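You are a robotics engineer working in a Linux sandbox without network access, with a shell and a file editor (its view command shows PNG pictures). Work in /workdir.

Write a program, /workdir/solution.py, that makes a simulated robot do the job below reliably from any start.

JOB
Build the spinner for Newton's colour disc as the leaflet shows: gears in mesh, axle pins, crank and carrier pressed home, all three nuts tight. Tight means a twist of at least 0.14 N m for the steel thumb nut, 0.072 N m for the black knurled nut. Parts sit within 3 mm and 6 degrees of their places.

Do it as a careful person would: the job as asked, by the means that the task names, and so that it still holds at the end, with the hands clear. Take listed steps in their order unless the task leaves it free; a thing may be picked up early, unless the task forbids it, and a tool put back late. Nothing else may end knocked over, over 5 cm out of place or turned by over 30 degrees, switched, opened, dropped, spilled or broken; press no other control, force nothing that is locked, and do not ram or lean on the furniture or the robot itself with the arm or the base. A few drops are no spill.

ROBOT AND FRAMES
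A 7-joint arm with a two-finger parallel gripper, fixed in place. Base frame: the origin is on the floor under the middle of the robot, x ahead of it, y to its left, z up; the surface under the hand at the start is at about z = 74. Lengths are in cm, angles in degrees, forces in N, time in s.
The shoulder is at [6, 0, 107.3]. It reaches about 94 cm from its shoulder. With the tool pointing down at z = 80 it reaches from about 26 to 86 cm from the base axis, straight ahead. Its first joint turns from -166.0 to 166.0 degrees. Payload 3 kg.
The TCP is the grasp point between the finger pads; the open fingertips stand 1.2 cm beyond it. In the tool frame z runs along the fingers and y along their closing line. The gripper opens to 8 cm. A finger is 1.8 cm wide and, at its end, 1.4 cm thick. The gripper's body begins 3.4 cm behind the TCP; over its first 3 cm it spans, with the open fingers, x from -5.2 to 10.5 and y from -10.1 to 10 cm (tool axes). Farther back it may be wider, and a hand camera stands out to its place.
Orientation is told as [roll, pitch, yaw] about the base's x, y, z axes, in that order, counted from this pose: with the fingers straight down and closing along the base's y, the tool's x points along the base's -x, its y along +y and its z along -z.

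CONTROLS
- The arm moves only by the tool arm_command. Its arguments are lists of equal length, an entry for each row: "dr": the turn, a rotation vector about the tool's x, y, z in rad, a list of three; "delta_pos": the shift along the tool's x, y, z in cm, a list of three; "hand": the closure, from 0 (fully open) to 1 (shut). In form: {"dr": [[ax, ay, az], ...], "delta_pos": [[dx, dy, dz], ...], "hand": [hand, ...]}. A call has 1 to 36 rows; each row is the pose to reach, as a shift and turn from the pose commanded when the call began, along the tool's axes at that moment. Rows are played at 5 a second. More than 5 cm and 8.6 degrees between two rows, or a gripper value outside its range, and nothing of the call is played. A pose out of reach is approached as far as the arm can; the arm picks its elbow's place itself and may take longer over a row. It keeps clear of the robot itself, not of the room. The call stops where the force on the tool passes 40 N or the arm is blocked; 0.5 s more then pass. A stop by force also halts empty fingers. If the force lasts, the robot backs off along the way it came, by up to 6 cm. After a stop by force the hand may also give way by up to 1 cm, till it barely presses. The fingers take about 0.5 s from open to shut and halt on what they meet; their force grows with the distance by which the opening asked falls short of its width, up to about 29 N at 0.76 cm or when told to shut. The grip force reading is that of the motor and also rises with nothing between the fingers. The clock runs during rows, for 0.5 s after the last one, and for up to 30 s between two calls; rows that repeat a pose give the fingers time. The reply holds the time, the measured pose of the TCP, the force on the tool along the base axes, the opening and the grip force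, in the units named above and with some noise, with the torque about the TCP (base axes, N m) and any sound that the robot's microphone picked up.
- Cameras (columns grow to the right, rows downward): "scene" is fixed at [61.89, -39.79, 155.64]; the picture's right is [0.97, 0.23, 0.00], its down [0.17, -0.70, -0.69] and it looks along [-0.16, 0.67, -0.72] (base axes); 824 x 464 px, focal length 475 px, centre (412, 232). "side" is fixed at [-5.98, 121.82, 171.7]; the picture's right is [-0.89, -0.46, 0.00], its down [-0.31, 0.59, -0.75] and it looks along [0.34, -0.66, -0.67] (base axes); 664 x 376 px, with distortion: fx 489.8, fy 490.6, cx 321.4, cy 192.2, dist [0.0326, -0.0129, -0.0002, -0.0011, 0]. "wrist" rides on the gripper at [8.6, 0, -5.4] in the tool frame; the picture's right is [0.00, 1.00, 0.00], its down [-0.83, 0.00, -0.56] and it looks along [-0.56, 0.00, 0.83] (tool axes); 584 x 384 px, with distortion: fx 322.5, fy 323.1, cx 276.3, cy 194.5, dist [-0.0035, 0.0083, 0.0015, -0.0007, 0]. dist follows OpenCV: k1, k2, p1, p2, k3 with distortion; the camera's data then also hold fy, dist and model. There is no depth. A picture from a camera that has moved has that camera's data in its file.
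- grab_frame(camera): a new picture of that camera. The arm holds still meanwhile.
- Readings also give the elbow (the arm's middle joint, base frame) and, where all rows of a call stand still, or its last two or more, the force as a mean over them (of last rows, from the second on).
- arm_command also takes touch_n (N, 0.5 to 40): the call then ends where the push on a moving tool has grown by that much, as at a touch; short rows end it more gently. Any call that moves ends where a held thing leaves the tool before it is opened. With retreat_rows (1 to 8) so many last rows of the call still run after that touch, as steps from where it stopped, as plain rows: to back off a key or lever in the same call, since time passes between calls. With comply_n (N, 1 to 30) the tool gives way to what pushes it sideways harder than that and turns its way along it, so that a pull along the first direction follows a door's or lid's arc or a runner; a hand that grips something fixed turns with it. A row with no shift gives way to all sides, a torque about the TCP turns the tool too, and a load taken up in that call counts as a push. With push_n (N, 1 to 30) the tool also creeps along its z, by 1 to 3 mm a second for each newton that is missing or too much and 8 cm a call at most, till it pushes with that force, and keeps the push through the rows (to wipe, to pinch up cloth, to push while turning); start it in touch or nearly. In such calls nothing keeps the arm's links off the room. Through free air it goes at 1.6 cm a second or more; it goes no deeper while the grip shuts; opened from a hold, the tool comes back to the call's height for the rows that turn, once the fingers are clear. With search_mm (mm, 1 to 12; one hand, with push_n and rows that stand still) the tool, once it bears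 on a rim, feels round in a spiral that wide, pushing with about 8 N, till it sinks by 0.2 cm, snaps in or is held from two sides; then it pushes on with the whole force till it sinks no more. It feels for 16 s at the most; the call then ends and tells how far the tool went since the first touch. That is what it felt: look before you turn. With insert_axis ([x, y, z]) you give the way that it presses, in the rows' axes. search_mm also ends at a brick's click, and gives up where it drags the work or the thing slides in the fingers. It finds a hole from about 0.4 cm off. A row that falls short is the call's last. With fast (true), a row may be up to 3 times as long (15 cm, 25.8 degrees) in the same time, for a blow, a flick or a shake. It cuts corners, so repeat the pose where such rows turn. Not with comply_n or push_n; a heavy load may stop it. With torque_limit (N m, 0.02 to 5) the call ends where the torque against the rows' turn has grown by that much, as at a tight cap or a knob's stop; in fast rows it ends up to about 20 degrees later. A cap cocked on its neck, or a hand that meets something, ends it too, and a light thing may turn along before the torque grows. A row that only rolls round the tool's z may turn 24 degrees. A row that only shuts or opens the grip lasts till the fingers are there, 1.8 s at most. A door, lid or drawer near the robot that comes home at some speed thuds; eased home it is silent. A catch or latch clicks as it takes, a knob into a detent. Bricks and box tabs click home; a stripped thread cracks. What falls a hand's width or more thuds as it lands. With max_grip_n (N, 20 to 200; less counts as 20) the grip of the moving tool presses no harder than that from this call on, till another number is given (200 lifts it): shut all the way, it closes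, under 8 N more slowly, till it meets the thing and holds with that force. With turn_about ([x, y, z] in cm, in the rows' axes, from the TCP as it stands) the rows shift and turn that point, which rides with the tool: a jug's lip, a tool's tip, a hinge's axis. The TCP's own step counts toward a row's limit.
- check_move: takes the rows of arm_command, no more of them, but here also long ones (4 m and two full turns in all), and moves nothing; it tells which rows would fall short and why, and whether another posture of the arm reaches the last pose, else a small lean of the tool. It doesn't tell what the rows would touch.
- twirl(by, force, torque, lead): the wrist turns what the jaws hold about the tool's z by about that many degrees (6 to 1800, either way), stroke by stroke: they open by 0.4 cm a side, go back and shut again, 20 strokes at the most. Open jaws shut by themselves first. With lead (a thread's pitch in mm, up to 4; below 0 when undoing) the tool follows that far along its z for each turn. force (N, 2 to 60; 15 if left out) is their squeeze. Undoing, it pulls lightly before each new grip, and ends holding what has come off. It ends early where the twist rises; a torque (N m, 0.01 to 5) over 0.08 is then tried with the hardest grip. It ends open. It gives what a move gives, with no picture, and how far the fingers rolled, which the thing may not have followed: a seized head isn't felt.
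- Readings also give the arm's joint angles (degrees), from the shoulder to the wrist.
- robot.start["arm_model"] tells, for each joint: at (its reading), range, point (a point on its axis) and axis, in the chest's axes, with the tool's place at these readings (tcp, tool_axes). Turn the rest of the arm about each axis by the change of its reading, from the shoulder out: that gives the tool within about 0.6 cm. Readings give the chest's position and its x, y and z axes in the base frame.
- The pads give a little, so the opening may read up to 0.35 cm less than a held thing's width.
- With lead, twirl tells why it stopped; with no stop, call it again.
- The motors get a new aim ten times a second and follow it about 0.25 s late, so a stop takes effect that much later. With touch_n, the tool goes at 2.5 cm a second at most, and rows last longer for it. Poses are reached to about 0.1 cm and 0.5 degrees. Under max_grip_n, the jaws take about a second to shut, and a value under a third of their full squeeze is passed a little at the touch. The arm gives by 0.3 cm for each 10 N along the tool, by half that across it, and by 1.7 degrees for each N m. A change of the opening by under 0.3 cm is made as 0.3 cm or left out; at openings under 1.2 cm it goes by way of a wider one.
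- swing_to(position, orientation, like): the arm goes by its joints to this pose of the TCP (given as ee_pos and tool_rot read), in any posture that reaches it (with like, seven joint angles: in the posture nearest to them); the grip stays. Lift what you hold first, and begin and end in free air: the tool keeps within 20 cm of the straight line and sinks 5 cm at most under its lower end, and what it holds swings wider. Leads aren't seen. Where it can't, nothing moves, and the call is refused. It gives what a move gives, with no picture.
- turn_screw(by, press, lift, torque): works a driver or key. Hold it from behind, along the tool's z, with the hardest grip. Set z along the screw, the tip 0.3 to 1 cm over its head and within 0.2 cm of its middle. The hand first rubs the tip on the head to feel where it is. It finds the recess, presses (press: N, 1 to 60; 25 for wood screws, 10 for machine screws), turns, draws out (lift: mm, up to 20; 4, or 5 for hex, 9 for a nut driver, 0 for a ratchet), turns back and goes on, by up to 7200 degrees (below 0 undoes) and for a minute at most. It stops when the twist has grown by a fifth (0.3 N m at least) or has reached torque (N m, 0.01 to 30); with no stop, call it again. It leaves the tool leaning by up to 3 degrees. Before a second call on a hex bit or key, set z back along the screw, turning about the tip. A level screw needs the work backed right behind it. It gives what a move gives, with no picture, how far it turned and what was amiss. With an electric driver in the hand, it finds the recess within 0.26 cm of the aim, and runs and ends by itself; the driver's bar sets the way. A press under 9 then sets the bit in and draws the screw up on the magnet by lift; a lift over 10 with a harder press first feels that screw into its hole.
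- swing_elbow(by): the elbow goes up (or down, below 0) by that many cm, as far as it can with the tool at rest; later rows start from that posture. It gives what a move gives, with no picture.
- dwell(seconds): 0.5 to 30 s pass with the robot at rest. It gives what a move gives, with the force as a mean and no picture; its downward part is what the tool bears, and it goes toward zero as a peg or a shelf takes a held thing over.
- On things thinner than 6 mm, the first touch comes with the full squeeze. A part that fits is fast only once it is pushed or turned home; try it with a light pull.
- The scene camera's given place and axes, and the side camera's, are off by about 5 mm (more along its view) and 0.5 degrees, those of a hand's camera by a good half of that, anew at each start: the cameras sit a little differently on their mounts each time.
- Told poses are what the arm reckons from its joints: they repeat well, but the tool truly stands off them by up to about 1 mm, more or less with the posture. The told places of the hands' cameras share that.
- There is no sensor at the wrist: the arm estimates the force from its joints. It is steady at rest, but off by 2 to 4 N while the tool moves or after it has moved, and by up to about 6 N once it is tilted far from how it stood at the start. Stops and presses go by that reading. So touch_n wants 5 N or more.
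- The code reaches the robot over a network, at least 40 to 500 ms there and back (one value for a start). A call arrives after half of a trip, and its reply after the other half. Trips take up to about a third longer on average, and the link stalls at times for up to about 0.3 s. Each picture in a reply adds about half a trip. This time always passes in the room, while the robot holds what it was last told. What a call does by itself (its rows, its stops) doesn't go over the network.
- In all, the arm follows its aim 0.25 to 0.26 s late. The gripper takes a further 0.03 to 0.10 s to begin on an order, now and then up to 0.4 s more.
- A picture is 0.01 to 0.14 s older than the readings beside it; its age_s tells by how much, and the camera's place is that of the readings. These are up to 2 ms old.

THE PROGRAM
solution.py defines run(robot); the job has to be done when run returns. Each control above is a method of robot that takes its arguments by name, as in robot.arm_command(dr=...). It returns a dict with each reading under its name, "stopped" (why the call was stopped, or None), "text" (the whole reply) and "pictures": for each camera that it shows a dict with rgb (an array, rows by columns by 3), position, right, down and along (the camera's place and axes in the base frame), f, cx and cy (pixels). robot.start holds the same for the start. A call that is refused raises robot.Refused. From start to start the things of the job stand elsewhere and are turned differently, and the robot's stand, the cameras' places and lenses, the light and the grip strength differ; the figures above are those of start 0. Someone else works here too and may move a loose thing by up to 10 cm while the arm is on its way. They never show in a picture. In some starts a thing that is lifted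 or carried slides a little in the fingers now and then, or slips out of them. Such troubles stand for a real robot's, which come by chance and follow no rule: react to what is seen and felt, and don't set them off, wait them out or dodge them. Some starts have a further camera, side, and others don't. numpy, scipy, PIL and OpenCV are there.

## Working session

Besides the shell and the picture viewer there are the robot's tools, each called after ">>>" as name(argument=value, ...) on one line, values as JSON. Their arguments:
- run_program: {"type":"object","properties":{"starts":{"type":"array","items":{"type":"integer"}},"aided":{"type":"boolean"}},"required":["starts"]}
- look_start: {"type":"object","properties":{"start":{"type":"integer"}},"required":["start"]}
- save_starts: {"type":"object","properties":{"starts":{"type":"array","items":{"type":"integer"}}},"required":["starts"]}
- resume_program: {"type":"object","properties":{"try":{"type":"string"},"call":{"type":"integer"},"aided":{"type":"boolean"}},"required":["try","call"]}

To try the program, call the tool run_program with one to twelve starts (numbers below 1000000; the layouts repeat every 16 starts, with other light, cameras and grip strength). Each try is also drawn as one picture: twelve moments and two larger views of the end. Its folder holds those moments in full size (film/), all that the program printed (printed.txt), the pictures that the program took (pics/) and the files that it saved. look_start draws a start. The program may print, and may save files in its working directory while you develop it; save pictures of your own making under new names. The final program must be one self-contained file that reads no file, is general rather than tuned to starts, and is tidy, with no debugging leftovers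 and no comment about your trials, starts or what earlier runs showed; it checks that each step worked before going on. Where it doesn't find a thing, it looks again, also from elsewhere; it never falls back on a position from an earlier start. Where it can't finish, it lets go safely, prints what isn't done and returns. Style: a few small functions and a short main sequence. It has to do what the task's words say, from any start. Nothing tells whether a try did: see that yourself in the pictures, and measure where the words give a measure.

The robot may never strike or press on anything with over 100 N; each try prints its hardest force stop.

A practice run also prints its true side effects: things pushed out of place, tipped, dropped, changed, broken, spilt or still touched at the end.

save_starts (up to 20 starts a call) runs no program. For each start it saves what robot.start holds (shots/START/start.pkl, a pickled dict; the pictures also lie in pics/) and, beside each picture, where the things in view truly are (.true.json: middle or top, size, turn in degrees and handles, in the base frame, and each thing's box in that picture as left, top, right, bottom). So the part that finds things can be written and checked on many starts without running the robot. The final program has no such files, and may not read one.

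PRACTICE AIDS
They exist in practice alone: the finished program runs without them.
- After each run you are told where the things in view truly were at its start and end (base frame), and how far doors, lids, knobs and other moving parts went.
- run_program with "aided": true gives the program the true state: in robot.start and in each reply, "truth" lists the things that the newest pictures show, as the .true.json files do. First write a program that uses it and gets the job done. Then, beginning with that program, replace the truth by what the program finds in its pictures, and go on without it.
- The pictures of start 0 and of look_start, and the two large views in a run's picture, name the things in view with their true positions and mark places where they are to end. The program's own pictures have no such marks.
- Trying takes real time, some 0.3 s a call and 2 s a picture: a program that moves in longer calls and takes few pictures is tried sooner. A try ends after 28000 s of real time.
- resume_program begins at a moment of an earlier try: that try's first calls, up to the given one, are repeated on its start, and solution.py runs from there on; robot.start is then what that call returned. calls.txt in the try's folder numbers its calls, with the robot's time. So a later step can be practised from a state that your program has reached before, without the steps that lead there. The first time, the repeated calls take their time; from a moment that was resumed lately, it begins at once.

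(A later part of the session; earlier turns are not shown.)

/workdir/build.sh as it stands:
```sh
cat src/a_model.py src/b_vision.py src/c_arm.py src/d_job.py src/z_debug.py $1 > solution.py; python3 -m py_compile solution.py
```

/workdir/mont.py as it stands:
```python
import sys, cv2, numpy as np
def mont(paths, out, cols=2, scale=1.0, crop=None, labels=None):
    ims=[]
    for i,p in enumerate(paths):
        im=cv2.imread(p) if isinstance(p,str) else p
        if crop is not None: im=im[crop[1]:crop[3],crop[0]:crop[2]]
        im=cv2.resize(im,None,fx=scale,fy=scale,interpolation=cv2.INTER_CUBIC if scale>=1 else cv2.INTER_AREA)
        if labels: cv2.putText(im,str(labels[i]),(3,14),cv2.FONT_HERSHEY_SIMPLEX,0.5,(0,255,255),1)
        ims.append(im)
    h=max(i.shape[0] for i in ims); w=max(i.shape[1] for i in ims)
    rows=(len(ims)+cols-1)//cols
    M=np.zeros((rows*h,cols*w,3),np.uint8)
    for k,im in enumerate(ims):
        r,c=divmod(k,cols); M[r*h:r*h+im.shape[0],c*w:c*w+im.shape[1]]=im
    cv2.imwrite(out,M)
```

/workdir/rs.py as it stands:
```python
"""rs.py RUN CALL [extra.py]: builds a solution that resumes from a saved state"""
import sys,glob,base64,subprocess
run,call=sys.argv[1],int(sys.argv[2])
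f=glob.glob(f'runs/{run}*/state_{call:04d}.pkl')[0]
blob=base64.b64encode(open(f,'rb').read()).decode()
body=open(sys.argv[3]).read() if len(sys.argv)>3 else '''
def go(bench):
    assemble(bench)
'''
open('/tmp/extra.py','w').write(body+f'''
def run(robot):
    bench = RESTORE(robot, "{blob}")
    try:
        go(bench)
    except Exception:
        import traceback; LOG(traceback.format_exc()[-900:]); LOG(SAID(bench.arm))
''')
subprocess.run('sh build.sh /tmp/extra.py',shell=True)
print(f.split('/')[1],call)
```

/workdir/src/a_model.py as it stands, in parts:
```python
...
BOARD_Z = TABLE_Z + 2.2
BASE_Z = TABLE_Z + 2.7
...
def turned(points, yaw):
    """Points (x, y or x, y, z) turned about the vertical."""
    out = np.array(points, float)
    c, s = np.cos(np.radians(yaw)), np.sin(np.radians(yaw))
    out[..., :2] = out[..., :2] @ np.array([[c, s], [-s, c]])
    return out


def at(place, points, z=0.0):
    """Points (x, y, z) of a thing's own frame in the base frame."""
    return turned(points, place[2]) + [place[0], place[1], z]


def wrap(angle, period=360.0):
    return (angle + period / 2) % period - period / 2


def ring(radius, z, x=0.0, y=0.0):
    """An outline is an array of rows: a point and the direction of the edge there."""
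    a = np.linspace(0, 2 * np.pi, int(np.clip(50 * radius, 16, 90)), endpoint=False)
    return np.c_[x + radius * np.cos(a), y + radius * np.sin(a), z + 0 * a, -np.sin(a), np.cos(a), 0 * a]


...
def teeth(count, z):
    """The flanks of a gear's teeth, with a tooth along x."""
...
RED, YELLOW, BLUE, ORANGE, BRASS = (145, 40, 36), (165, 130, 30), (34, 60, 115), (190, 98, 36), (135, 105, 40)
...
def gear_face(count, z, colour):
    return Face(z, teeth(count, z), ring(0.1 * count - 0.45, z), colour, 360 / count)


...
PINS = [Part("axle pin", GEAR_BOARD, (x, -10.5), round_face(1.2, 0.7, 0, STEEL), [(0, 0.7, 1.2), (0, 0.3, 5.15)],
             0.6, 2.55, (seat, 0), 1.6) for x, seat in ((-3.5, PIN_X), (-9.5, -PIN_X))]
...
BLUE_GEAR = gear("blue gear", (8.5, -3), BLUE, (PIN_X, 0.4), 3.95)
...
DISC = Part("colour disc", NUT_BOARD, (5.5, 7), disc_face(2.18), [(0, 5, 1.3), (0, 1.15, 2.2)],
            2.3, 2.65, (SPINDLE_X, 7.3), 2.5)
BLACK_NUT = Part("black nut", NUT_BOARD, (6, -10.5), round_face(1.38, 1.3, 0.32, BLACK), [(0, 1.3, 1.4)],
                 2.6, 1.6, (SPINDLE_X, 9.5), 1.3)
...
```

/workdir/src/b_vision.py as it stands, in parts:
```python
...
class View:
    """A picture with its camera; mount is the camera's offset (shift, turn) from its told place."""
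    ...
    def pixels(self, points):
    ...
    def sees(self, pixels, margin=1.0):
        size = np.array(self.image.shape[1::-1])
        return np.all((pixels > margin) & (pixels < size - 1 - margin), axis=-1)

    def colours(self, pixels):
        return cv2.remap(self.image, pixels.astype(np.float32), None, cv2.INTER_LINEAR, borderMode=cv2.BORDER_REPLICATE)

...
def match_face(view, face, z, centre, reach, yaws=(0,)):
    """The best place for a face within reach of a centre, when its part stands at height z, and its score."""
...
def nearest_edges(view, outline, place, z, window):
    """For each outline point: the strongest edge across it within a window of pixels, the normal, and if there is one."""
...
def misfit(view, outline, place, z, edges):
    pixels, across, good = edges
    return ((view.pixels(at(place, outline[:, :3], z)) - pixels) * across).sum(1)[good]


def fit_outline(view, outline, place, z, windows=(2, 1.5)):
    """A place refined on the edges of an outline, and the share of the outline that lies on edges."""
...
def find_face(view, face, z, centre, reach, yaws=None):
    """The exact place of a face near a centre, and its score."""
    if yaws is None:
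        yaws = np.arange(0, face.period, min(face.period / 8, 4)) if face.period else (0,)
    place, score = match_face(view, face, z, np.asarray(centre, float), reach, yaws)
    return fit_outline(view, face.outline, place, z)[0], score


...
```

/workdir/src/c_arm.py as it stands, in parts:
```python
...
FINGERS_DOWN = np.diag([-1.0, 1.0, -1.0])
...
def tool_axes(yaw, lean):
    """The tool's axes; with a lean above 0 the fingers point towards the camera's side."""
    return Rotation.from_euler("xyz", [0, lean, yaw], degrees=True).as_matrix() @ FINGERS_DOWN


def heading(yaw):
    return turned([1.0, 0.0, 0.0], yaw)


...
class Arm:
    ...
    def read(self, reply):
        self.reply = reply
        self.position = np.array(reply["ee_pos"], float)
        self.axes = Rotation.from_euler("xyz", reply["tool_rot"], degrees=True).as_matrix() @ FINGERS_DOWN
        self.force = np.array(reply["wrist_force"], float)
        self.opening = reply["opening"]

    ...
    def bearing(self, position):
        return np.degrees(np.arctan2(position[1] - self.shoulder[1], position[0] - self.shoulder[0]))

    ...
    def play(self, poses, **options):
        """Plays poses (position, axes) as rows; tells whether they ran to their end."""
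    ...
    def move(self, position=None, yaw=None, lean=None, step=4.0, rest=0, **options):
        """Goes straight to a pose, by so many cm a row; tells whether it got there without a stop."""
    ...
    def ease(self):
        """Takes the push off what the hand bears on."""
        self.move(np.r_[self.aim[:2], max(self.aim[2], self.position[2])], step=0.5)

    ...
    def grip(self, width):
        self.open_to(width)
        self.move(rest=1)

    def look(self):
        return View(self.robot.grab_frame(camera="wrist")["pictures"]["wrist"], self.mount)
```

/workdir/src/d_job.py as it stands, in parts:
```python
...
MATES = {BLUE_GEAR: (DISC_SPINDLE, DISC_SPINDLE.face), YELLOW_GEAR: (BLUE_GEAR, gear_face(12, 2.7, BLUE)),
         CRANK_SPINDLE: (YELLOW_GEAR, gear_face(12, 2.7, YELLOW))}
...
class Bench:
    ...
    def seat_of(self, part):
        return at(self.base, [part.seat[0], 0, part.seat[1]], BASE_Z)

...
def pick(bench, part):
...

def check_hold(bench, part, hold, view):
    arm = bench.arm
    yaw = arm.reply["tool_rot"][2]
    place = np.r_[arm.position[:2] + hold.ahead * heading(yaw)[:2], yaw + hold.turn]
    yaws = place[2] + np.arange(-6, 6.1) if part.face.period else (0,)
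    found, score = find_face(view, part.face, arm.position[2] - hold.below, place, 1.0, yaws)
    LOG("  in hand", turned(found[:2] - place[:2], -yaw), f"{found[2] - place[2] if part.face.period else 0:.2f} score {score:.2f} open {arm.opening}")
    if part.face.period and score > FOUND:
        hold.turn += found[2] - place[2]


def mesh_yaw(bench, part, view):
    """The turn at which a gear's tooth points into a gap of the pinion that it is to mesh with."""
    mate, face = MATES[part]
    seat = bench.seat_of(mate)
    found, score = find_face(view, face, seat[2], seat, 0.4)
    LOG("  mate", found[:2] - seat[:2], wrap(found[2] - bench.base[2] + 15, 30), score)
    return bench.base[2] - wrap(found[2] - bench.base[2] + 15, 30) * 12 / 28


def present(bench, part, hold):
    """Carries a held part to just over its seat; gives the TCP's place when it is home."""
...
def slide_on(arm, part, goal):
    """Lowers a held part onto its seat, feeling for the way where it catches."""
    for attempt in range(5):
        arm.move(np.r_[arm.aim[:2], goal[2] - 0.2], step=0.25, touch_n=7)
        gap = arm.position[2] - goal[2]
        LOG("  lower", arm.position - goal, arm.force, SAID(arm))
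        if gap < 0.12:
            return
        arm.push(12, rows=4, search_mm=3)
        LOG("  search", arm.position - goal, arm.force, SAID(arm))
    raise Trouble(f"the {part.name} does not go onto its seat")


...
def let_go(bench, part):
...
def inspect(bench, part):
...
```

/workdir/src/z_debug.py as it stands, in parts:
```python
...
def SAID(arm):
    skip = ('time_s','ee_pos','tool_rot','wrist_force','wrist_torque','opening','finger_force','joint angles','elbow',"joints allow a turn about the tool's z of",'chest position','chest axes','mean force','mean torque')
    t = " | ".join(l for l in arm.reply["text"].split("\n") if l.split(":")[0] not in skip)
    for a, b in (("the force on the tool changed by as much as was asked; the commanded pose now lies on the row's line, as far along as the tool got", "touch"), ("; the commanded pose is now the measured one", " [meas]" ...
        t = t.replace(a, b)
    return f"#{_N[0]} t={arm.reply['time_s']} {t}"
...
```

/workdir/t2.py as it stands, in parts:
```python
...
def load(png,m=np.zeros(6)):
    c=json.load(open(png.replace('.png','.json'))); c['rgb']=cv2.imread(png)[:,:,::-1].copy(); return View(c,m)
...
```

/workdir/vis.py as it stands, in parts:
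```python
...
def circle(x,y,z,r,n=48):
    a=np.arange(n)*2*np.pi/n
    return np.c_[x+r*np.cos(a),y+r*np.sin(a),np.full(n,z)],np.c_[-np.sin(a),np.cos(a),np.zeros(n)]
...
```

View /workdir/v/m.png

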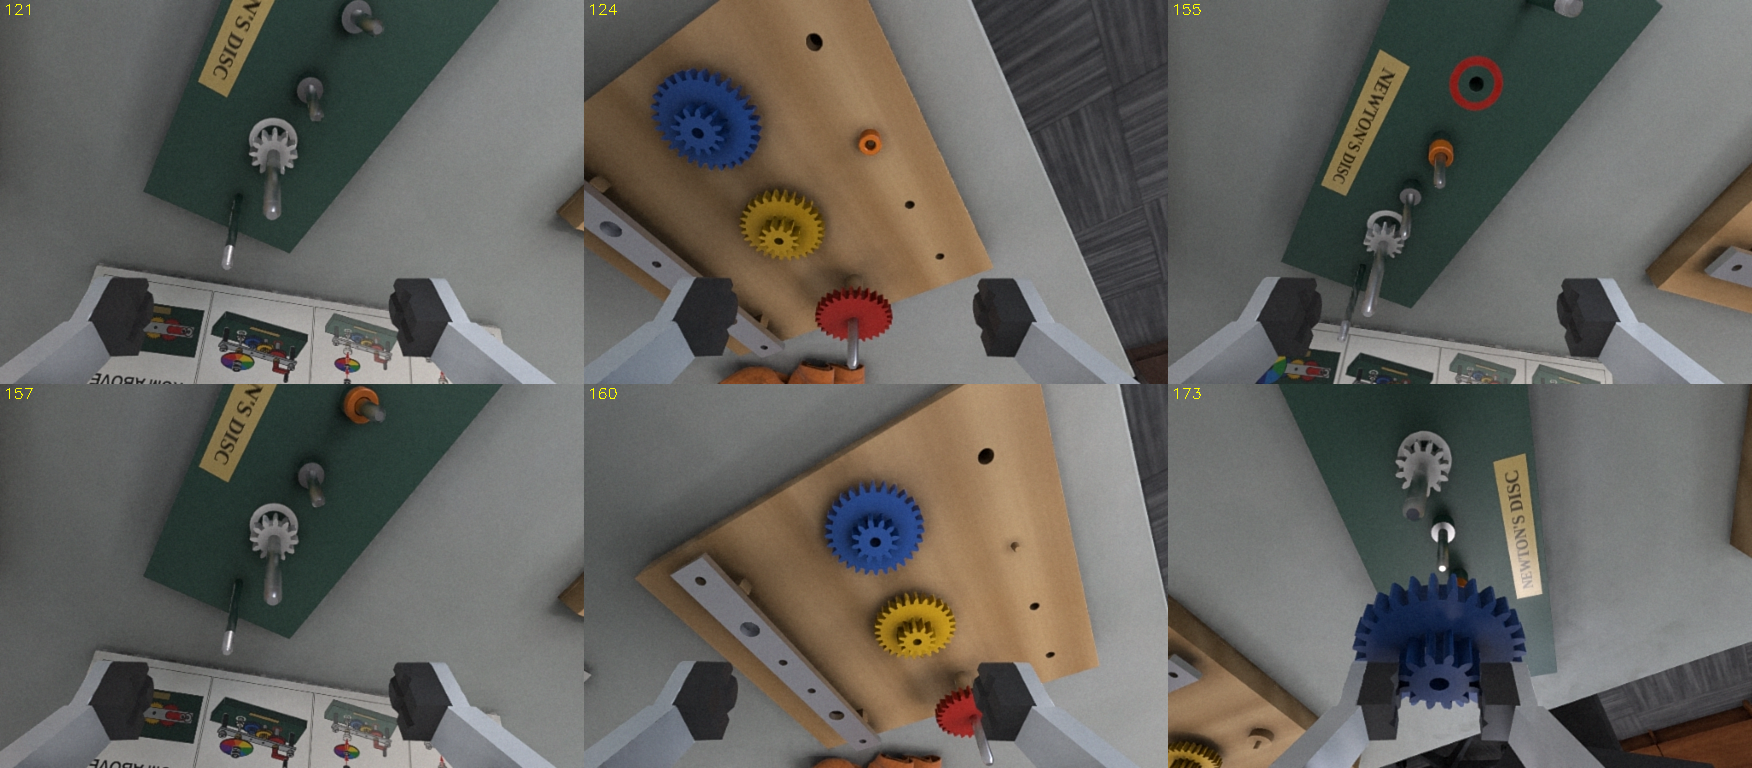

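```bash
cd /workdir && cat > dv.py <<'E'
"""dev: loads the model + vision code"""
import json,glob,cv2,numpy as np,pickle
src=''.join(open(f'/workdir/src/{n}.py').read() for n in ('a_model','b_vision','c_arm','d_job'))
def LOG(*a): print(*a)
exec(compile(src,'sol','exec'),globals())
np.set_printoptions(precision=2,suppress=True,linewidth=200)
from mont import mont
def pic(png):
    c=json.load(open(png.replace('.png','.json'))); c['rgb']=cv2.imread(png)[:,:,::-1].copy(); return c
def P(run,n,cam='wrist'): return glob.glob(f'/workdir/runs/{run}*/pics/{int(n):03d}_{cam}.png')[0]
def state(run,call=None):
    fs=sorted(glob.glob(f'/workdir/runs/{run}*/state_*.pkl'))
    return pickle.load(open(fs[0] if call is None else [f for f in fs if int(f[-8:-4])==call][0],'rb'))
def V(run,n,mount=None):
    return View(pic(P(run,n)),state(run)['arm']['mount'] if mount is None else mount)
def tcp_of(v):
    A=v.told_axes; C=np.array([[0,1,0],[-0.8315,0,-0.5556],[-0.5556,0,0.8315]]).T
    T=A@C.T; return v.told_origin-T@np.array([8.6,0,-5.4]),T
def draw(v,items,scale=2,gain=1.0):
    im=cv2.resize(np.clip(v.image[:,:,::-1]*gain,0,255).astype(np.uint8),None,fx=scale,fy=scale,interpolation=cv2.INTER_CUBIC)
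    for pts,col in items:
        for u in v.pixels(pts):
            cv2.circle(im,(int(round((u[0]+.5)*scale-.5)),int(round((u[1]+.5)*scale-.5))),1,col,-1)
    return im
E
python3 - <<'E'
from dv import *
v=V('010',173); t,T=tcp_of(v); print(t, Rotation.from_matrix(T@FINGERS_DOWN).as_euler('xyz',degrees=True))
yaw=Rotation.from_matrix(T@FINGERS_DOWN).as_euler('xyz',degrees=True)[2]
for face in (BLUE_GEAR.face, gear_face(12,2.7,BLUE)):
  for below in np.arange(2.7,3.8,0.1):
    p,s=find_face(v,face,t[2]-below,t,0.8)
    print(round(below,2),turned(p[:2]-t[:2],-yaw),round(wrap(p[2]-yaw+150,face.period),1),round(s,2))
im=draw(v,[(at((t[0],t[1],yaw-150),f.outline[:,:3],t[2]-2.95),(0,255,255)) for f in (BLUE_GEAR.face, gear_face(12,2.7,BLUE))],3,1.6)
cv2.imwrite('v/m.png',im[500:1152,450:1200])
E
```

```text
[52.35 40.59 89.62] [  -0.01   -0.21 -167.77]
2.7 [-0.77 -0.04] -0.6 0.08
2.8 [-0.65 -0.03] -0.6 0.09
2.9 [-0.74 -0.18] -4.2 0.1
3.0 [-0.46  0.15] 1.4 0.1
3.1 [-0.73  0.25] -3.4 0.13
3.2 [-0.72  0.2 ] -3.6 0.14
3.3 [-0.6  -0.13] 2.6 0.15
3.4 [-0.35  0.03] 0.0 0.22
3.5 [-0.24  0.02] -0.1 0.28
3.6 [-0.13  0.02] -0.2 0.32
3.7 [-0.03  0.01] -0.3 0.35
2.7 [-0.45 -0.58] -0.6 0.07
2.8 [-0.32 -0.59] -0.3 0.07
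2.9 [-0.02 -0.56] -8.7 0.08
3.0 [-0.76  0.11] -9.0 0.14
3.1 [-0.77  0.02] 14.8 0.31
3.2 [-0.65  0.02] 14.9 0.35
3.3 [-0.51  0.02] 14.8 0.38
3.4 [-0.38  0.02] 14.8 0.41
3.5 [-0.26  0.01] 14.7 0.44
3.6 [-0.13  0.01] 14.8 0.48
3.7 [-0.    0.01] 14.8 0.51
```

View /workdir/v/m.png

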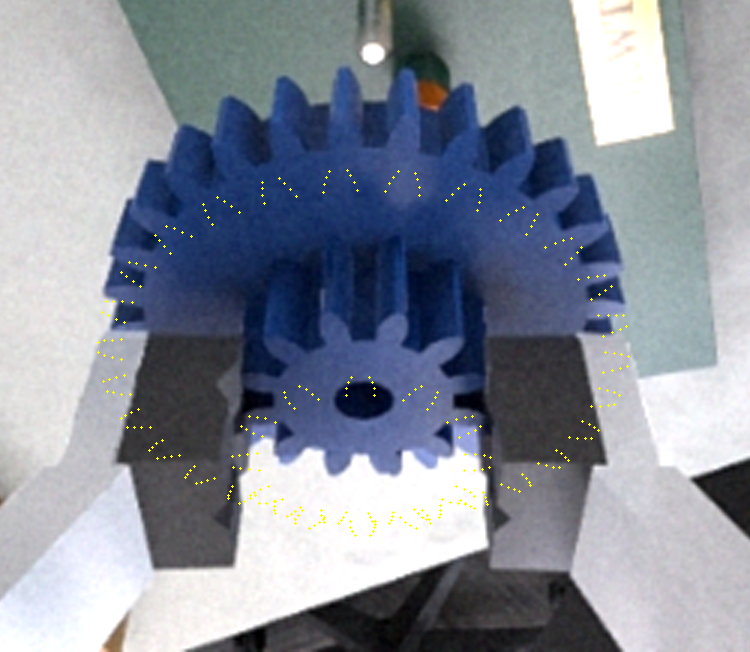

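```bash
cd /workdir && python3 - <<'E'
from dv import *
def free_fit(v,outline,place,z):
    q=np.r_[place,z]
    for w in (3,2,1.5):
        e=nearest_edges(v,outline,q[:3],q[3],w)
        q=least_squares(lambda p: misfit(v,outline,p[:3],p[3],e),q,loss='cauchy',f_scale=w/4).x
    return q,np.mean(abs(misfit(v,outline,q[:3],q[3],e))<0.8)*e[2].mean()
v=V('010',173); t,T=tcp_of(v); yaw=-167.77
o=np.vstack([teeth(28,1.6),np.c_[turned(teeth(12,2.7)[:,:3],15),turned(teeth(12,2.7)[:,3:],15)],ring(0.31,2.7)])
for b in (3.5,3.7,3.9):
    q,s=free_fit(v,o,np.r_[t[:2]+(b-3.7)*1.1*heading(yaw)[:2],yaw-150],t[2]-b)
    print(turned(q[:2]-t[:2],-yaw),t[2]-q[3],q[2]-yaw,s)
v=V('010',160); t,T=tcp_of(v)
q,s=free_fit(v,o,np.r_[24.44,54.05,309],BOARD_Z); print(q,s)
for n in (143,109,35,61):
    v=V('010',n); t,T=tcp_of(v); print(n,t)
ims=[cv2.imread(P('010',n)) for n in (35,61,90,109,143)]
mont([im[130:384,170:400] for im in ims],'v/m.png',5,1.6)
E
```

```text
[-0.17  0.01] 3.5662738856076146 -150.17631148231865 0.7291666666666666
[-0.17  0.01] 3.566339772876219 -150.17630109629997 0.7321428571428571
[-0.17  0.01] 3.565678813607093 -150.17633321993262 0.7291666666666666
[ 24.46  53.97 308.97  76.37] 0.9642857142857143
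143 [48.73 38.83 89.65]
109 [55.96 42.49 89.72]
35 [52.42 40.52 89.62]
61 [ 8.13 63.08 89.53]
```

View /workdir/v/m.png

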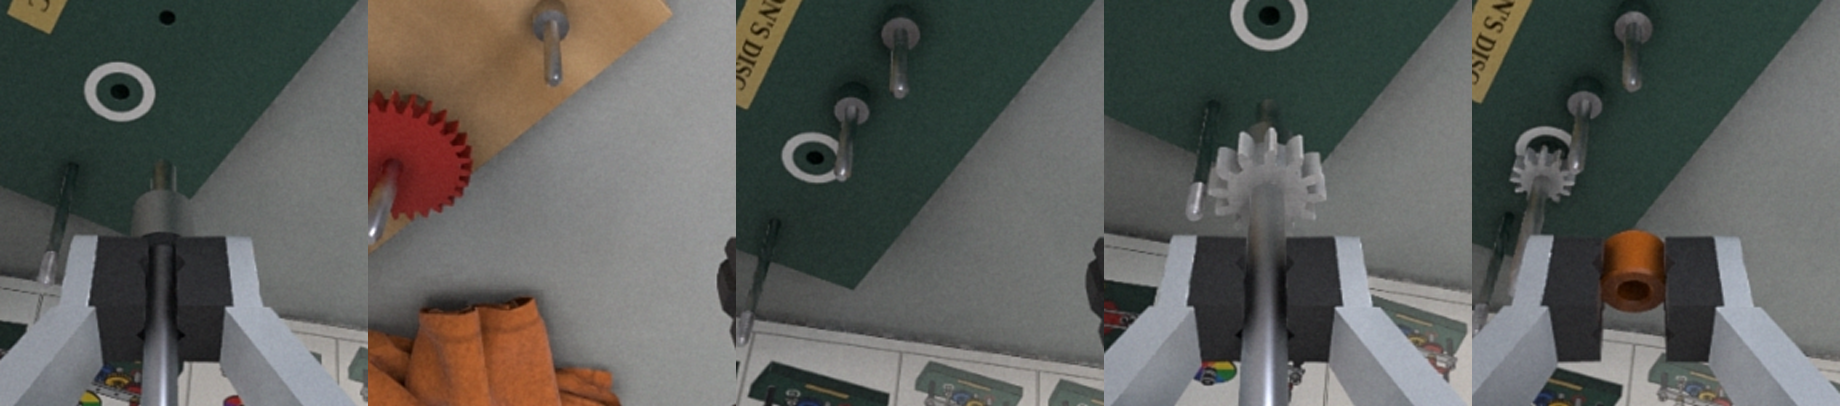

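```bash
cd /workdir && python3 - <<'E'
p='src/d_job.py'; s=open(p).read()
a=s.index('def check_hold'); b=s.index('def mesh_yaw')
s=s[:a]+'''def check_hold(bench, part, hold, view):
    arm = bench.arm
    yaw = arm.reply["tool_rot"][2]
    place = np.r_[arm.position[:2] + hold.ahead * heading(yaw)[:2], yaw + hold.turn]
    yaws = place[2] + np.arange(-4, 4.1, 2) if part.face.period else (0,)
    tries = [(*match_face(view, part.face, arm.position[2] - hold.below - slide, place, 0.12, yaws), slide) for slide in np.arange(-0.2, 1.5, 0.1)]
    found, score, slide = max(tries, key=lambda t: t[1])
    found = fit_outline(view, part.face.outline, found, arm.position[2] - hold.below - slide)[0]
    LOG("  in hand", turned(found[:2] - place[:2], -yaw), f"slide {slide:.1f} turn {found[2] - place[2] if part.face.period else 0:.2f} score {score:.2f} open {arm.opening}")
    if score > 0.25 and part not in PINS:
        hold.below += slide
        if part.face.period:
            hold.turn += found[2] - place[2]


'''+s[b:]
s=s.replace('''        arm.move(np.r_[arm.aim[:2], goal[2] - 0.2], step=0.25, touch_n=7)
        gap = arm.position[2] - goal[2]
        LOG("  lower", arm.position - goal, arm.force, SAID(arm))
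        if gap < 0.12:
            return
''','''        arm.move(np.r_[arm.aim[:2], goal[2] - 0.5], step=0.25, touch_n=7)
        gap = arm.position[2] - goal[2]
        LOG("  lower", arm.position - goal, arm.force, SAID(arm))
        if gap < 0.25 or attempt == 2:
            return
        if part in MATES and gap < 1.1:
            yaw = arm.yaw
            arm.play([(arm.aim, tool_axes(yaw + a, arm.lean)) for a in (2, 4, 6, 4, 2, 0, -2, -4, -6, -4, -2, 0)], push_n=5)
            LOG("  wiggle", arm.position - goal, arm.force, SAID(arm))
            continue
''')
open(p,'w').write(s)
E
python3 rs.py 010 131
```

```text
010_start4 131
```

>>> resume_program(try="010_start4", call=131)

```text
start 4: the program ran to its end; ended at 1295 s after 391 calls; force stops 0; side effects: none; picture: runs/011_start4/film.png
truly, at the start (base frame, cm): spinner base middle [50.7, 39.6, 78.6], turned 27.0 degrees; pillar middle [64.6, 21.9, 78.5], turned -146.0 degrees; flanged bush middle [71.3, 11.9, 76.9], turned -146.0 degrees; pillar middle [67.9, 16.9, 78.5], turned -146.0 degrees; flanged bush middle [74.6, 6.9, 76.9], turned -146.0 degrees; orange spacer middle [15.1, 54.0, 76.7], turned -140.0 degrees; crank spindle middle [13.9, 67.2, 79.1], turned -50.0 degrees; disc spindle middle [19.3, 48.9, 79.1], turned -50.0 degrees; blue double gear middle [24.7, 54.1, 77.9], turned -50.0 degrees; yellow double gear middle [20.1, 61.3, 77.9], turned -50.0 degrees; bridge bar middle [28.2, 68.0, 77.5], turned -50.0 degrees; colour disc middle [81.8, 15.9, 77.8], turned -146.0 degrees; axle pin middle [7.5, 63.2, 78.0], turned -140.0 degrees; steel thumb nut middle [59.2, 18.3, 76.9], turned -146.0 degrees; axle pin middle [11.3, 58.6, 78.0], turned -140.0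 degrees; steel thumb nut middle [62.5, 13.3, 76.9], turned -146.0 degrees
truly, at the end (base frame, cm): spinner base middle [50.6, 39.6, 78.6], turned 27.0 degrees; pillar middle [60.4, 44.7, 79.0], turned -118.0 degrees; flanged bush middle [56.0, 42.4, 82.1], turned -149.0 degrees; pillar middle [40.9, 34.5, 79.0], turned -134.0 degrees; flanged bush middle [45.2, 36.8, 82.0], turned -130.0 degrees; orange spacer middle [48.9, 38.7, 78.4], turned 161.0 degrees; crank spindle middle [45.2, 36.8, 79.7], turned 136.0 degrees; disc spindle middle [56.0, 42.4, 79.6], turned 59.0 degrees; blue double gear middle [52.4, 40.6, 78.9], turned -78.0 degrees; yellow double gear middle [48.9, 38.6, 79.9], turned 37.0 degrees; bridge bar middle [50.6, 39.6, 81.6], turned -153.0 degrees; colour disc middle [56.0, 42.3, 85.7], turned 124.0 degrees; axle pin middle [48.8, 38.7, 78.5], turned -168.0 degrees; steel thumb nut middle [60.4, 44.7, 82.6], turned 66.0 degrees; axle pin middle [52.4, 40.5, 78.5], turned -179.0 degrees; steel thumb nut middle [40.9, 34.5, 82.6], turned 143.0 degrees
```

```bash
cd /workdir; cat runs/011_start4/log.txt
```

```text
== blue gear #131 t=180.1
  mate [-0.07  0.  ] 10.75 0.75
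blue gear seen [24.43 54.06  0.42] [  -1.07   -0.08 -309.58] 0.63 yaw 460 lean 0
  grip 2.58 [ 0.3 -0.8 -0.1] hold(-0.05,3.03,-150.0)
  base [50.67 39.61 27.18] [-0.01  0.    0.04] 0.38 0.55
  in hand [ 0.14 -0.02] slide 0.6 turn -0.29 score 0.34 open 2.55
  lower [ 0.04  0.02 -0.08] [0.2 0.  1. ] #150 t=207.7 stop 20: touch
  base [50.67 39.59 27.13] [ 0.   -0.02 -0.04] 0.48 0.81
  seated [ 0.04 -0.03] 0.55
== yellow gear #155 t=212.2
  mate [-0.05  0.01] -8.66 0.44
yellow gear seen [19.79 61.31  0.46] [  -1.01    0.02 -309.54] 0.67 yaw 460 lean 0
  grip 2.58 [-1.5  0.3  0.5] hold(0.06,3.04,-150.0)
  drift [-0.11 -0.27  0.09] [ 0.27 -0.09 -0.23]
  base [50.69 39.61 27.07] [ 0.02  0.02 -0.06] 0.41 0.64
  in hand [-0.09  0.07] slide 0.1 turn -0.16 score 0.24 open 2.58
  lower [0.06 0.06 0.09] [-0.4  0.4  2. ] #179 t=243.9 stop 16: touch
  base [50.68 39.59 27.13] [-0.   -0.02  0.07] 0.67 0.77
  seated [-0.07  0.08] 0.79
== crank spindle #184 t=248.3
  mate [-0.11  0.04] -0.7 0.83
  drift [-0.09 -0.01 -0.27] [-0.13 -0.43 -0.1 ]
crank spindle seen [13.67 67.29  0.36] [  -0.9     0.14 -309.64] 0.51 yaw 460 lean 0
  grip 0.78 [-0.4  0.   0. ] hold(-0.01,5.52,-150.0)
  base [50.67 39.59 27.13] [-0.01 -0.    0.  ] 0.52 0.66
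  in hand [-0.03  0.08] slide 1.4 turn 0.70 score 0.31 open 0.71
  lower [ 0.02 -0.01 -0.01] [-0.3  0.7  2.9] #210 t=279.7 stop 11: touch
  base [50.68 39.6  27.1 ] [ 0.01  0.01 -0.04] 0.76 0.57
  seated [-0.01  0.05] 0.66
== pillar #215 t=284.1
pillar seen [64.53 21.82  0.  ] [   0.08    0.2  -300.  ] 0.88 yaw 390 lean 0
  grip 1.6 [0.3 0.4 1.8] hold(0.02,3.94,-90.0)
  drift [ 0.25 -0.03  0.07] [-0.11  0.19 -0.1 ]
  base [50.66 39.61 27.44] [-0.03  0.    0.34] 0.13 0.23
  in hand [0.07 0.1 ] slide 0.1 turn 0.00 score 0.72 open 1.6
  lower [ 0.03 -0.04  6.46] [-1.1 -0.4  1.8] #240 t=310.7 stop 5: touch
  search [-0.03 -0.04  5.12] [-0.6 -1.   1.1] #241 t=313.6 went: [-0.07, -0.02, -1.35] | stop 4: it sank and bears again, or is held from two sides [meas]
  lower [-0.01 -0.04  5.12] [-1.1 -0.9  1.5] #242 t=314.8 stop 3: touch
  search [ 0.03 -0.08 -0.11] [ 0.3 -0.7  1. ] #243 t=320.2 went: [0.05, -0.04, -5.21] | stop 4: it sank and bears again, or is held from two sides [meas]
  lower [ 0.05 -0.08 -0.11] [ 0.6 -0.6  1.2] #244 t=321.5 stop 2: touch
  base [50.67 39.6  27.31] [ 0.01 -0.   -0.13] 0.13 0.24
  seated [-0.02  0.  ] 0.34
== pillar #249 t=325.9
pillar seen [67.8  16.8   0.01] [   0.36    0.37 -299.99] 0.86 yaw 390 lean 0
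  grip 1.6 [-1.3 -0.1  1.2] hold(0.01,4.02,-90.0)
  base [50.7  39.59 27.18] [ 0.03 -0.01 -0.13] 0.58 0.58
  in hand [0.07 0.12] slide 0.1 turn 0.00 score 0.72 open 1.6
  lower [ 0.   -0.03  5.12] [-0.4  0.9  1.9] #266 t=348.2 stop 10: touch
  search [-0.02 -0.1  -0.1 ] [-0.4 -0.9  2.8] #267 t=355.1 went: [-0.02, -0.08, -5.21] | stop 4: it sank and bears again, or is held from two sides [meas]
  lower [ 0.   -0.09 -0.1 ] [ 0.3 -0.6  1.4] #268 t=356.2 stop 2: touch
  base [50.73 39.59 27.15] [ 0.04 -0.   -0.03] 0.81 0.66
  seated [0.39 0.02] 0.22
== bridge #273 t=360.7
  drift [ 0.29  0.04 -0.03] [ 0.08  0.06 -0.4 ]
bridge seen [ 28.02  67.9  309.11] [-0.82 -0.13 -0.89] 0.65 yaw 490 lean 0
  grip 2.72 [-0.5 -1.  -0.8] hold(0.08,1.65,-180.0)
  base [50.79 39.65 27.16] [0.05 0.06 0.01] 0.28 0.30
  in hand [-0.02  0.06] slide 0.1 turn 0.07 score 0.23 open 2.72
  lower [0.01 0.07 0.01] [0.  0.1 3.6] #292 t=399.4 stop 16: touch
  base [50.67 39.59 27.16] [-0.12 -0.06 -0.  ] 0.57 0.47
  seated [-0.05  0.08] 0.57
== bush #297 t=403.9
bush seen [71.17 11.77 -0.01] [   0.73    0.53 -300.01] 0.84 yaw 390 lean 0
  drift [0.15 0.1  0.27] [-0.33 -0.42 -0.1 ]
  grip 1.9 [ 0.4 -0.2  0.6] hold(-0.01,1.87,-90.0)
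  base [50.69 39.61 27.23] [0.02 0.02 0.07] 0.37 0.30
  in hand [0.01 0.08] slide 0.0 turn 0.00 score 0.74 open 1.9
  lower [ 0.01 -0.02  0.53] [0.7 0.2 3.1] #319 t=432.4 stop 13: touch
  search [-0.15 -0.01  0.08] [-0.2 -0.4  1.4] #320 t=441.1 went: [-0.17, 0.02, -0.45] | stop 4: it sank and bears again, or is held from two sides [meas]
  lower [-0.14  0.04  0.07] [-0.1 -1.3  1.6] #321 t=442.5 stop 3: touch
  drift [ 0.06  0.02 -0.02] [0.39 0.54 0.64]
  base [50.68 39.59 27.2 ] [-0.01 -0.02 -0.03] 0.38 0.30
  seated [-0.03  0.12] 0.49
== bush #331 t=451.1
bush seen [74.43  6.79  0.  ] [   0.98    0.75 -300.  ] 0.79 yaw 390 lean 0
  grip 1.9 [-0.8  0.4  0.5] hold(-0.00,1.91,-90.0)
  base [50.83 39.63 26.99] [ 0.15  0.04 -0.21] 0.50 0.45
  in hand [-0.03  0.05] slide 0.0 turn 0.00 score 0.73 open 1.9
  lower [0.08 0.1  2.94] [-0.2 -0.7  1.7] #349 t=475.6 stop 4: touch
  search [-0.06  0.27  2.92] [-0.4 -2.1  8. ] #350 t=492.8 went: [-0.13, 0.14, 0.0]
  lower [-0.08  0.31  2.78] [1.8 0.4 0.6] #351 t=494.1 stop 3: touch
  search [-0.25  0.33  2.27] [ 3.6 -2.1  9.2] #352 t=511.5 went: [-0.21, 0.08, 0.01]
  lower [-0.24  0.33  2.3 ] [ 3.2 -0.3  2.4] #353 t=512.8 stop 3: touch
  drift [-0.31  0.09 -0.04] [-0.18 -0.09 -0.1 ]
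  base [50.67 39.59 27.15] [-0.15 -0.04  0.16] 0.70 0.51
  seated [0.01 0.13] 0.49
== thumb nut #363 t=522.7
thumb nut seen [59.12 18.17 -0.  ] [   0.3   -0.2 -300. ] 0.85 yaw 420 lean 0
  grip 1.97 [ 0.  -1.   0.6] hold(0.03,1.63,-120.0)
  base [50.65 39.62 27.29] [-0.02  0.03  0.14] 0.15 0.17
  in hand [0.09 0.07] slide 0.1 turn 0.00 score 0.62 open 1.97
  lower [ 0.04 -0.03  1.22] [-1.6 -0.5  1.7] #383 t=547.1 stop 6: touch
  twirl [0.08 0.02 1.09] [-0.3  0.5  0.4] #384 t=607.8 fingers rolled: 1010.0 | strokes: 7
  twirl [0.11 0.02 0.82] [-0.4 -1.6  0.3] #385 t=676.9 fingers rolled: 1080.0 | strokes: 7
  twirl [ 0.09 -0.02  0.78] [ 0.2  0.1 -0.7] #386 t=711.2 fingers rolled: 294.0 | strokes: 4 | stopped: the twist at the wrist rose to the torque asked for
  base [50.67 39.61 27.24] [ 0.02 -0.01 -0.05] 0.13 0.20
  seated [-0.05  0.04] 0.63
== thumb nut #391 t=715.9
thumb nut seen [62.41 13.19 -0.  ] [   0.59    0.01 -300.  ] 0.83 yaw 390 lean 0
  grip 2.11 [ 0.7 -0.6  0.9] hold(0.01,1.63,-90.0)
  base [50.73 39.6  27.09] [ 0.06 -0.01 -0.15] 0.42 0.40
  in hand [-0.    0.07] slide 0.0 turn 0.00 score 0.68 open 2.11
  lower [-0.01 -0.04  1.34] [-0.9 -0.6  1.7] #408 t=736.6 stop 4: touch
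  twirl [ 0.02 -0.02  1.14] [ 0.3 -1.4  0.3] #409 t=796.5 fingers rolled: 980.0 | strokes: 6
  twirl [ 0.04 -0.06  0.97] [-0.9 -0.5  0. ] #410 t=856.2 fingers rolled: 900.0 | strokes: 6
  twirl [-0.14  0.11  0.89] [-1.3 -1.8  0.5] #411 t=912.1 fingers rolled: 544.0 | strokes: 6 | stopped: the twist at the wrist rose to the torque asked for
  base [50.6  39.52 27.28] [-0.13 -0.08  0.19] 0.54 0.57
  seated [-0.03  0.01] 0.70
== crank #416 t=916.5
crank seen [ 72.33  23.77 303.69] [0.17 0.61 3.69] 0.83 yaw 480 lean 0
  grip 1.73 [-0.6 -1.  -0.6] hold(0.01,2.04,-180.0)
  base [50.58 39.53 27.19] [-0.02  0.01 -0.09] 0.23 0.34
  in hand [ 0.06 -0.06] slide 0.0 turn -0.85 score 0.73 open 1.73
  lower [0.07 0.03 0.19] [ 0.4 -1.5  1.8] #432 t=940.9 stop 11: touch
  press [0.16 0.1  0.11] [-3.6 -5.8 28.1] #433 t=943.9 heard: snap
  drift [-0.23 -0.09 -0.13] [ 0.14 -0.27  0.02]
  base [50.59 39.52 27.19] [ 0.   -0.02 -0.01] 0.23 0.35
  seated [ 0.04 -0.02] 0.83
== carrier #441 t=951.3
carrier seen [77.07 28.31  0.01] [  -0.08    1.08 -299.99] 0.87 yaw 405 lean 0
  grip 0.54 [ 0.3 -0.9  0.1] hold(0.04,3.56,-105.0)
  base [50.56 39.56 27.28] [-0.02  0.04  0.1 ] 0.34 0.33
  in hand [-0.05  0.1 ] slide 0.8 turn 0.00 score 0.30 open 0.54
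  lower [-0.01  0.01 -0.23] [ 0.1 -1.2  0. ] #459 t=977.1 
  press [ 0.15  0.16 -0.74] [-3.8 -5.6 29.3] #460 t=980.1 heard: snap
  drift [-0.22 -0.17 -0.47] [ 0.06 -0.28 -0.29]
  base [50.57 39.56 27.34] [0.01 0.   0.05] 0.30 0.34
  seated [0.12 0.06] 0.70
== colour disc #470 t=989.6
colour disc seen [81.75 15.8   0.03] [   0.53    1.23 -299.97] 0.84 yaw 390 lean 0
  grip 2.28 [0.4 0.  2.2] hold(0.04,2.59,-90.0)
  base [50.58 39.54 27.42] [ 0.01 -0.03  0.08] 0.23 0.29
  in hand [-0.01  0.05] slide 0.0 turn 0.00 score 0.68 open 2.28
  lower [ 0.05 -0.06  0.11] [-1.7 -1.5  1.6] #488 t=1015.8 stop 14: touch
  base [50.57 39.54 27.47] [-0.01  0.    0.05] 0.18 0.23
  seated [ 0.03 -0.02] 0.81
== black nut #493 t=1020.2
black nut seen [67.39  5.72  0.  ] [   1.08    0.33 -300.  ] 0.89 yaw 390 lean 0
  grip 2.48 [-0.3 -1.4 -0.2] hold(-0.01,1.57,-90.0)
  base [50.55 39.54 27.5 ] [-0.02 -0.01  0.03] 0.18 0.22
  in hand [-0.06  0.08] slide 0.0 turn 0.00 score 0.59 open 2.35
  lower [ 0.06 -0.01  0.75] [-0.9 -1.1  1.7] #513 t=1044.3 stop 8: touch
  twirl [0.15 0.03 0.67] [-1.2 -1.8  0.2] #514 t=1107.2 fingers rolled: 1040.0 | strokes: 7
  twirl [ 0.17 -0.02  0.64] [-0.9 -0.4 -0.5] #515 t=1168.8 fingers rolled: 900.0 | strokes: 6
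  twirl [-0.    0.05  0.63] [-1.6 -0.8 -0.2] #516 t=1229.9 fingers rolled: 900.0 | strokes: 6
  twirl [-0.01 -0.05  0.66] [-0.7 -1.2 -0.2] #517 t=1291.0 fingers rolled: 900.0 | strokes: 6
  base [50.56 39.54 27.24] [ 0.    0.01 -0.26] 0.21 0.32
  seated [ 0.3 -0. ] 0.70
```

```bash
cd /workdir && ls runs/011_start4 runs/011_start4/film; ls runs/011_start4/pics | grep png | tr '\n' ' '; python3 -c "
import cv2
im=cv2.imread('runs/011_start4/film.png'); print(im.shape)
cv2.imwrite('v/m.png',im[-im.shape[0]*2//5:])"
```

```text
runs/011_start4:
calls.txt
film
film.png
log.txt
pics
printed.txt
solution.py
state_0131.pkl
state_0155.pkl
state_0184.pkl
state_0215.pkl
state_0249.pkl
state_0273.pkl
state_0297.pkl
state_0331.pkl
state_0363.pkl
state_0391.pkl
state_0416.pkl
state_0441.pkl
state_0470.pkl
state_0493.pkl

runs/011_start4/film:
00_0s.png
01_47s.png
02_82s.png
03_120s.png
04_176s.png
05_246s.png
06_340s.png
07_467s.png
08_713s.png
09_912s.png
10_1107s.png
11_1295s.png
156_wrist.png 158_wrist.png 160_wrist.png 174_wrist.png 183_wrist.png 185_wrist.png 187_wrist.png 203_wrist.png 215_wrist.png 217_wrist.png 223_wrist.png 236_wrist.png 248_wrist.png 250_wrist.png 268_wrist.png 285_wrist.png 287_wrist.png 297_wrist.png 311_wrist.png 315_wrist.png 325_wrist.png 337_wrist.png 339_wrist.png 354_wrist.png 373_wrist.png 375_wrist.png 386_wrist.png 408_wrist.png 410_wrist.png 422_wrist.png 440_wrist.png 442_wrist.png 454_wrist.png 468_wrist.png 470_wrist.png 482_wrist.png 493_wrist.png 496_wrist.png 506_wrist.png 523_wrist.png 525_wrist.png 537_wrist.png 547_wrist.png 549_wrist.png 561_wrist.png 579_wrist.png (1000, 1280, 3)
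```

View /workdir/v/m.png

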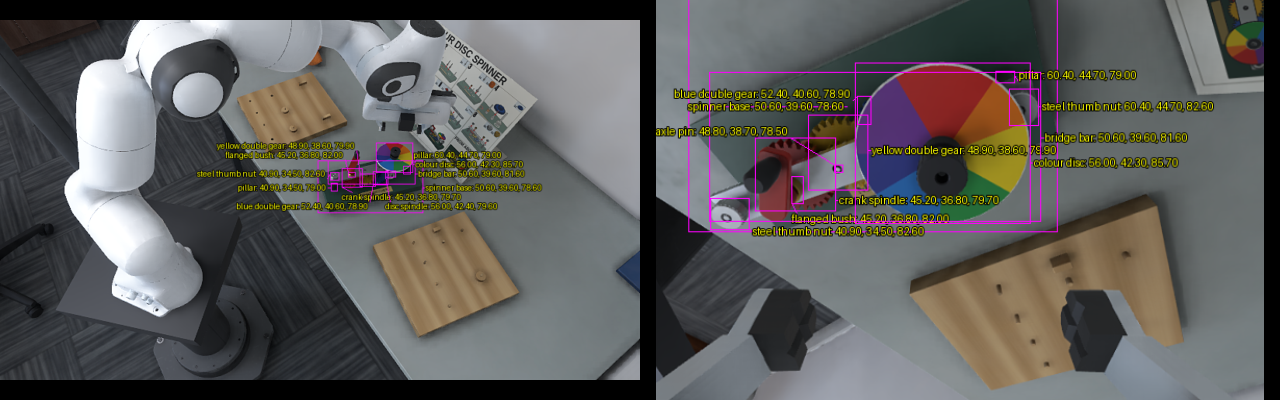

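```bash
cd /workdir && python3 - <<'E'
from dv import *
n=[493,523,547,561,579]
ims=[cv2.imread(P('011',k)) for k in n]
ims=[np.clip(i*1.3,0,255).astype(np.uint8) for i in ims]
ims.append(cv2.resize(ims[-1][60:252,130:422],None,fx=2,fy=2,interpolation=cv2.INTER_CUBIC))
mont(ims,'v/m.png',3,1.0,labels=n+['zoom'])
E
```

```text
(no output)
```

View /workdir/v/m.png

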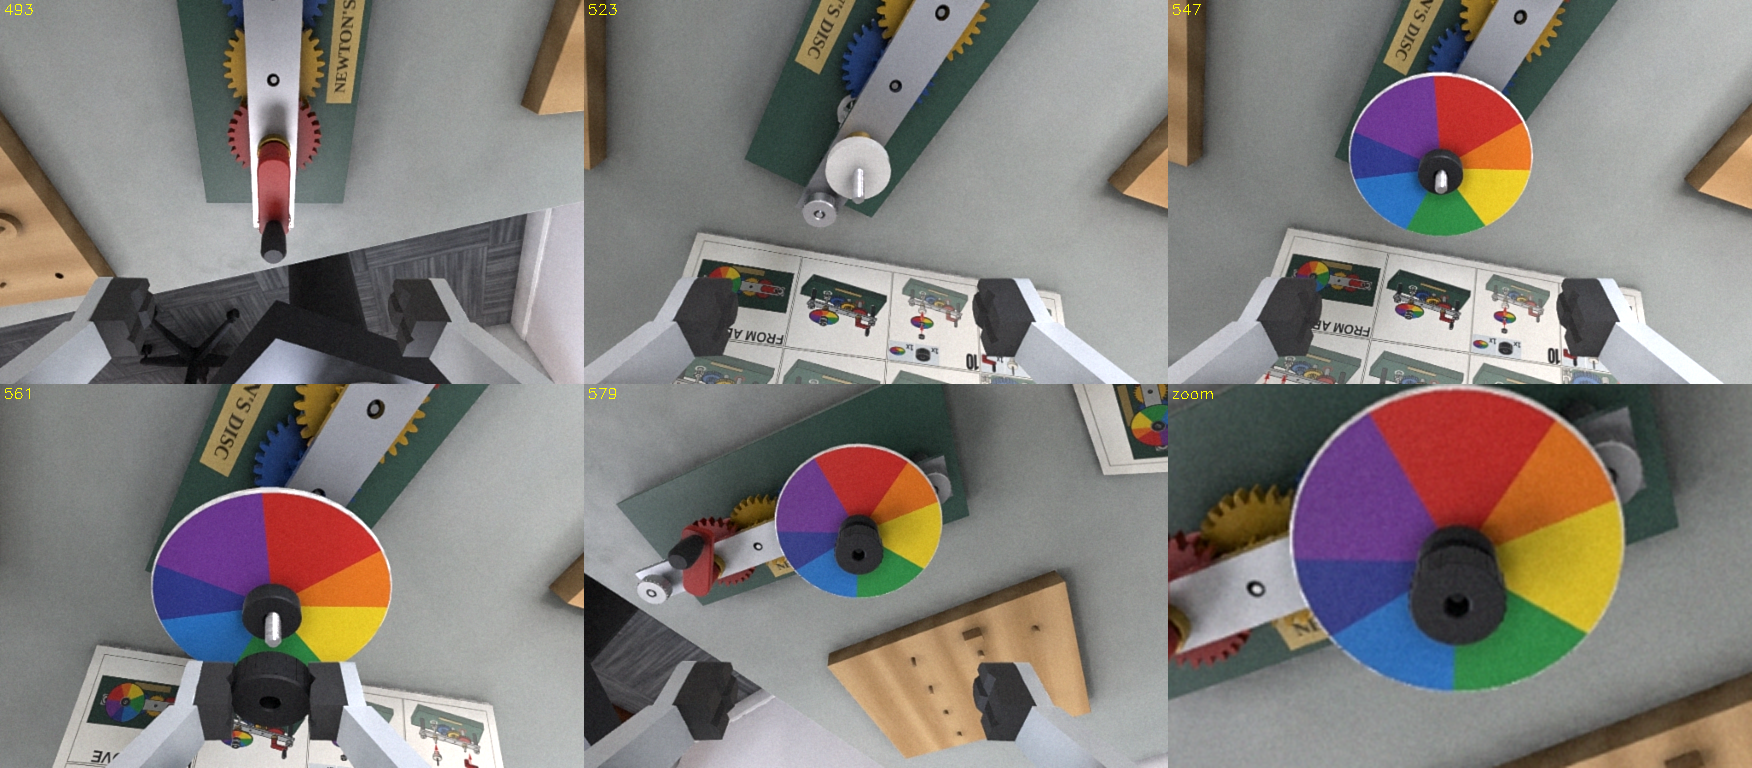

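```bash
cd /workdir && sed -n '490,496p' runs/011_start4/calls.txt; cat > x2.py <<'E'

def disc_ring(bench):
    v = bench.arm.look(); seat = bench.seat_of(DISC)
    a = np.radians(np.arange(360.))
    P = np.c_[seat[0] + 3.8*np.cos(a), seat[1] + 3.8*np.sin(a), np.full(360, seat[2] + 1.4)]
    px = v.pixels(P); c = v.colours(px[None])[0]
    ok = v.sees(px) & (np.ptp(c, axis=1) > 0.35 * c.max(1))
    return c / c.sum(1, keepdims=True), ok
def disc_turn(ref, now):
    e = [np.mean(np.minimum(np.abs(np.roll(ref[0], k, 0) - now[0]).sum(1), 0.3)[np.roll(ref[1], k) & now[1]]) for k in range(360)]
    return int(wrap(np.nanargmin(e)))
def stroke(bench, ref, push, by=180, side=0):
    arm = bench.arm
    y0 = arm.bearing(arm.aim) + 150
    arm.grip(3.4); arm.move(yaw=y0); arm.grip(0)
    d0 = disc_turn(ref, disc_ring(bench)); z0 = arm.position[2]
    rows = [(arm.aim, tool_axes(y0, 0))] * 5 + [(arm.aim, tool_axes(y0 - a, 0)) for a in np.arange(15, by + 1, 15)]
    arm.play(rows, push_n=push); arm.yaw = y0 - by
    f, tq, said = arm.force, arm.reply["wrist_torque"], SAID(arm)
    d1 = disc_turn(ref, disc_ring(bench))
    LOG(f"push {push}: disc {d0} -> {d1} ({wrap(d1-d0+90)-90:.0f}) z {z0-BASE_Z:.2f} -> {arm.position[2]-BASE_Z:.2f}", f, tq, arm.opening, said)
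    arm.ease()
def go(bench):
    arm = bench.arm
    ref = disc_ring(bench)
    hold = pick(bench, BLACK_NUT); goal = present(bench, BLACK_NUT, hold)
    arm.move(np.r_[arm.aim[:2], goal[2] - 0.2], step=0.2, touch_n=6)
    LOG("  lower", arm.position - goal, arm.force, SAID(arm))
    arm.play([(arm.aim, tool_axes(arm.yaw - a, 0)) for a in np.arange(10, 91, 10)], push_n=10); arm.yaw -= 90
    LOG("  first", arm.position - goal, arm.force, SAID(arm)); arm.ease()
    for push in (3, 8, 15, 22, 30, 30, 30, 30, 30, 30):
        stroke(bench, ref, push)
    let_go(bench, BLACK_NUT); inspect(bench, BLACK_NUT)
E
python3 rs.py 011 493 x2.py
```

```text
490 1017.8 s arm_command
491 1019.0 s arm_command
492 1020.2 s arm_command
493 1020.3 s grab_frame
494 1023.5 s arm_command
495 1023.6 s grab_frame
496 1024.8 s arm_command
011_start4 493
```

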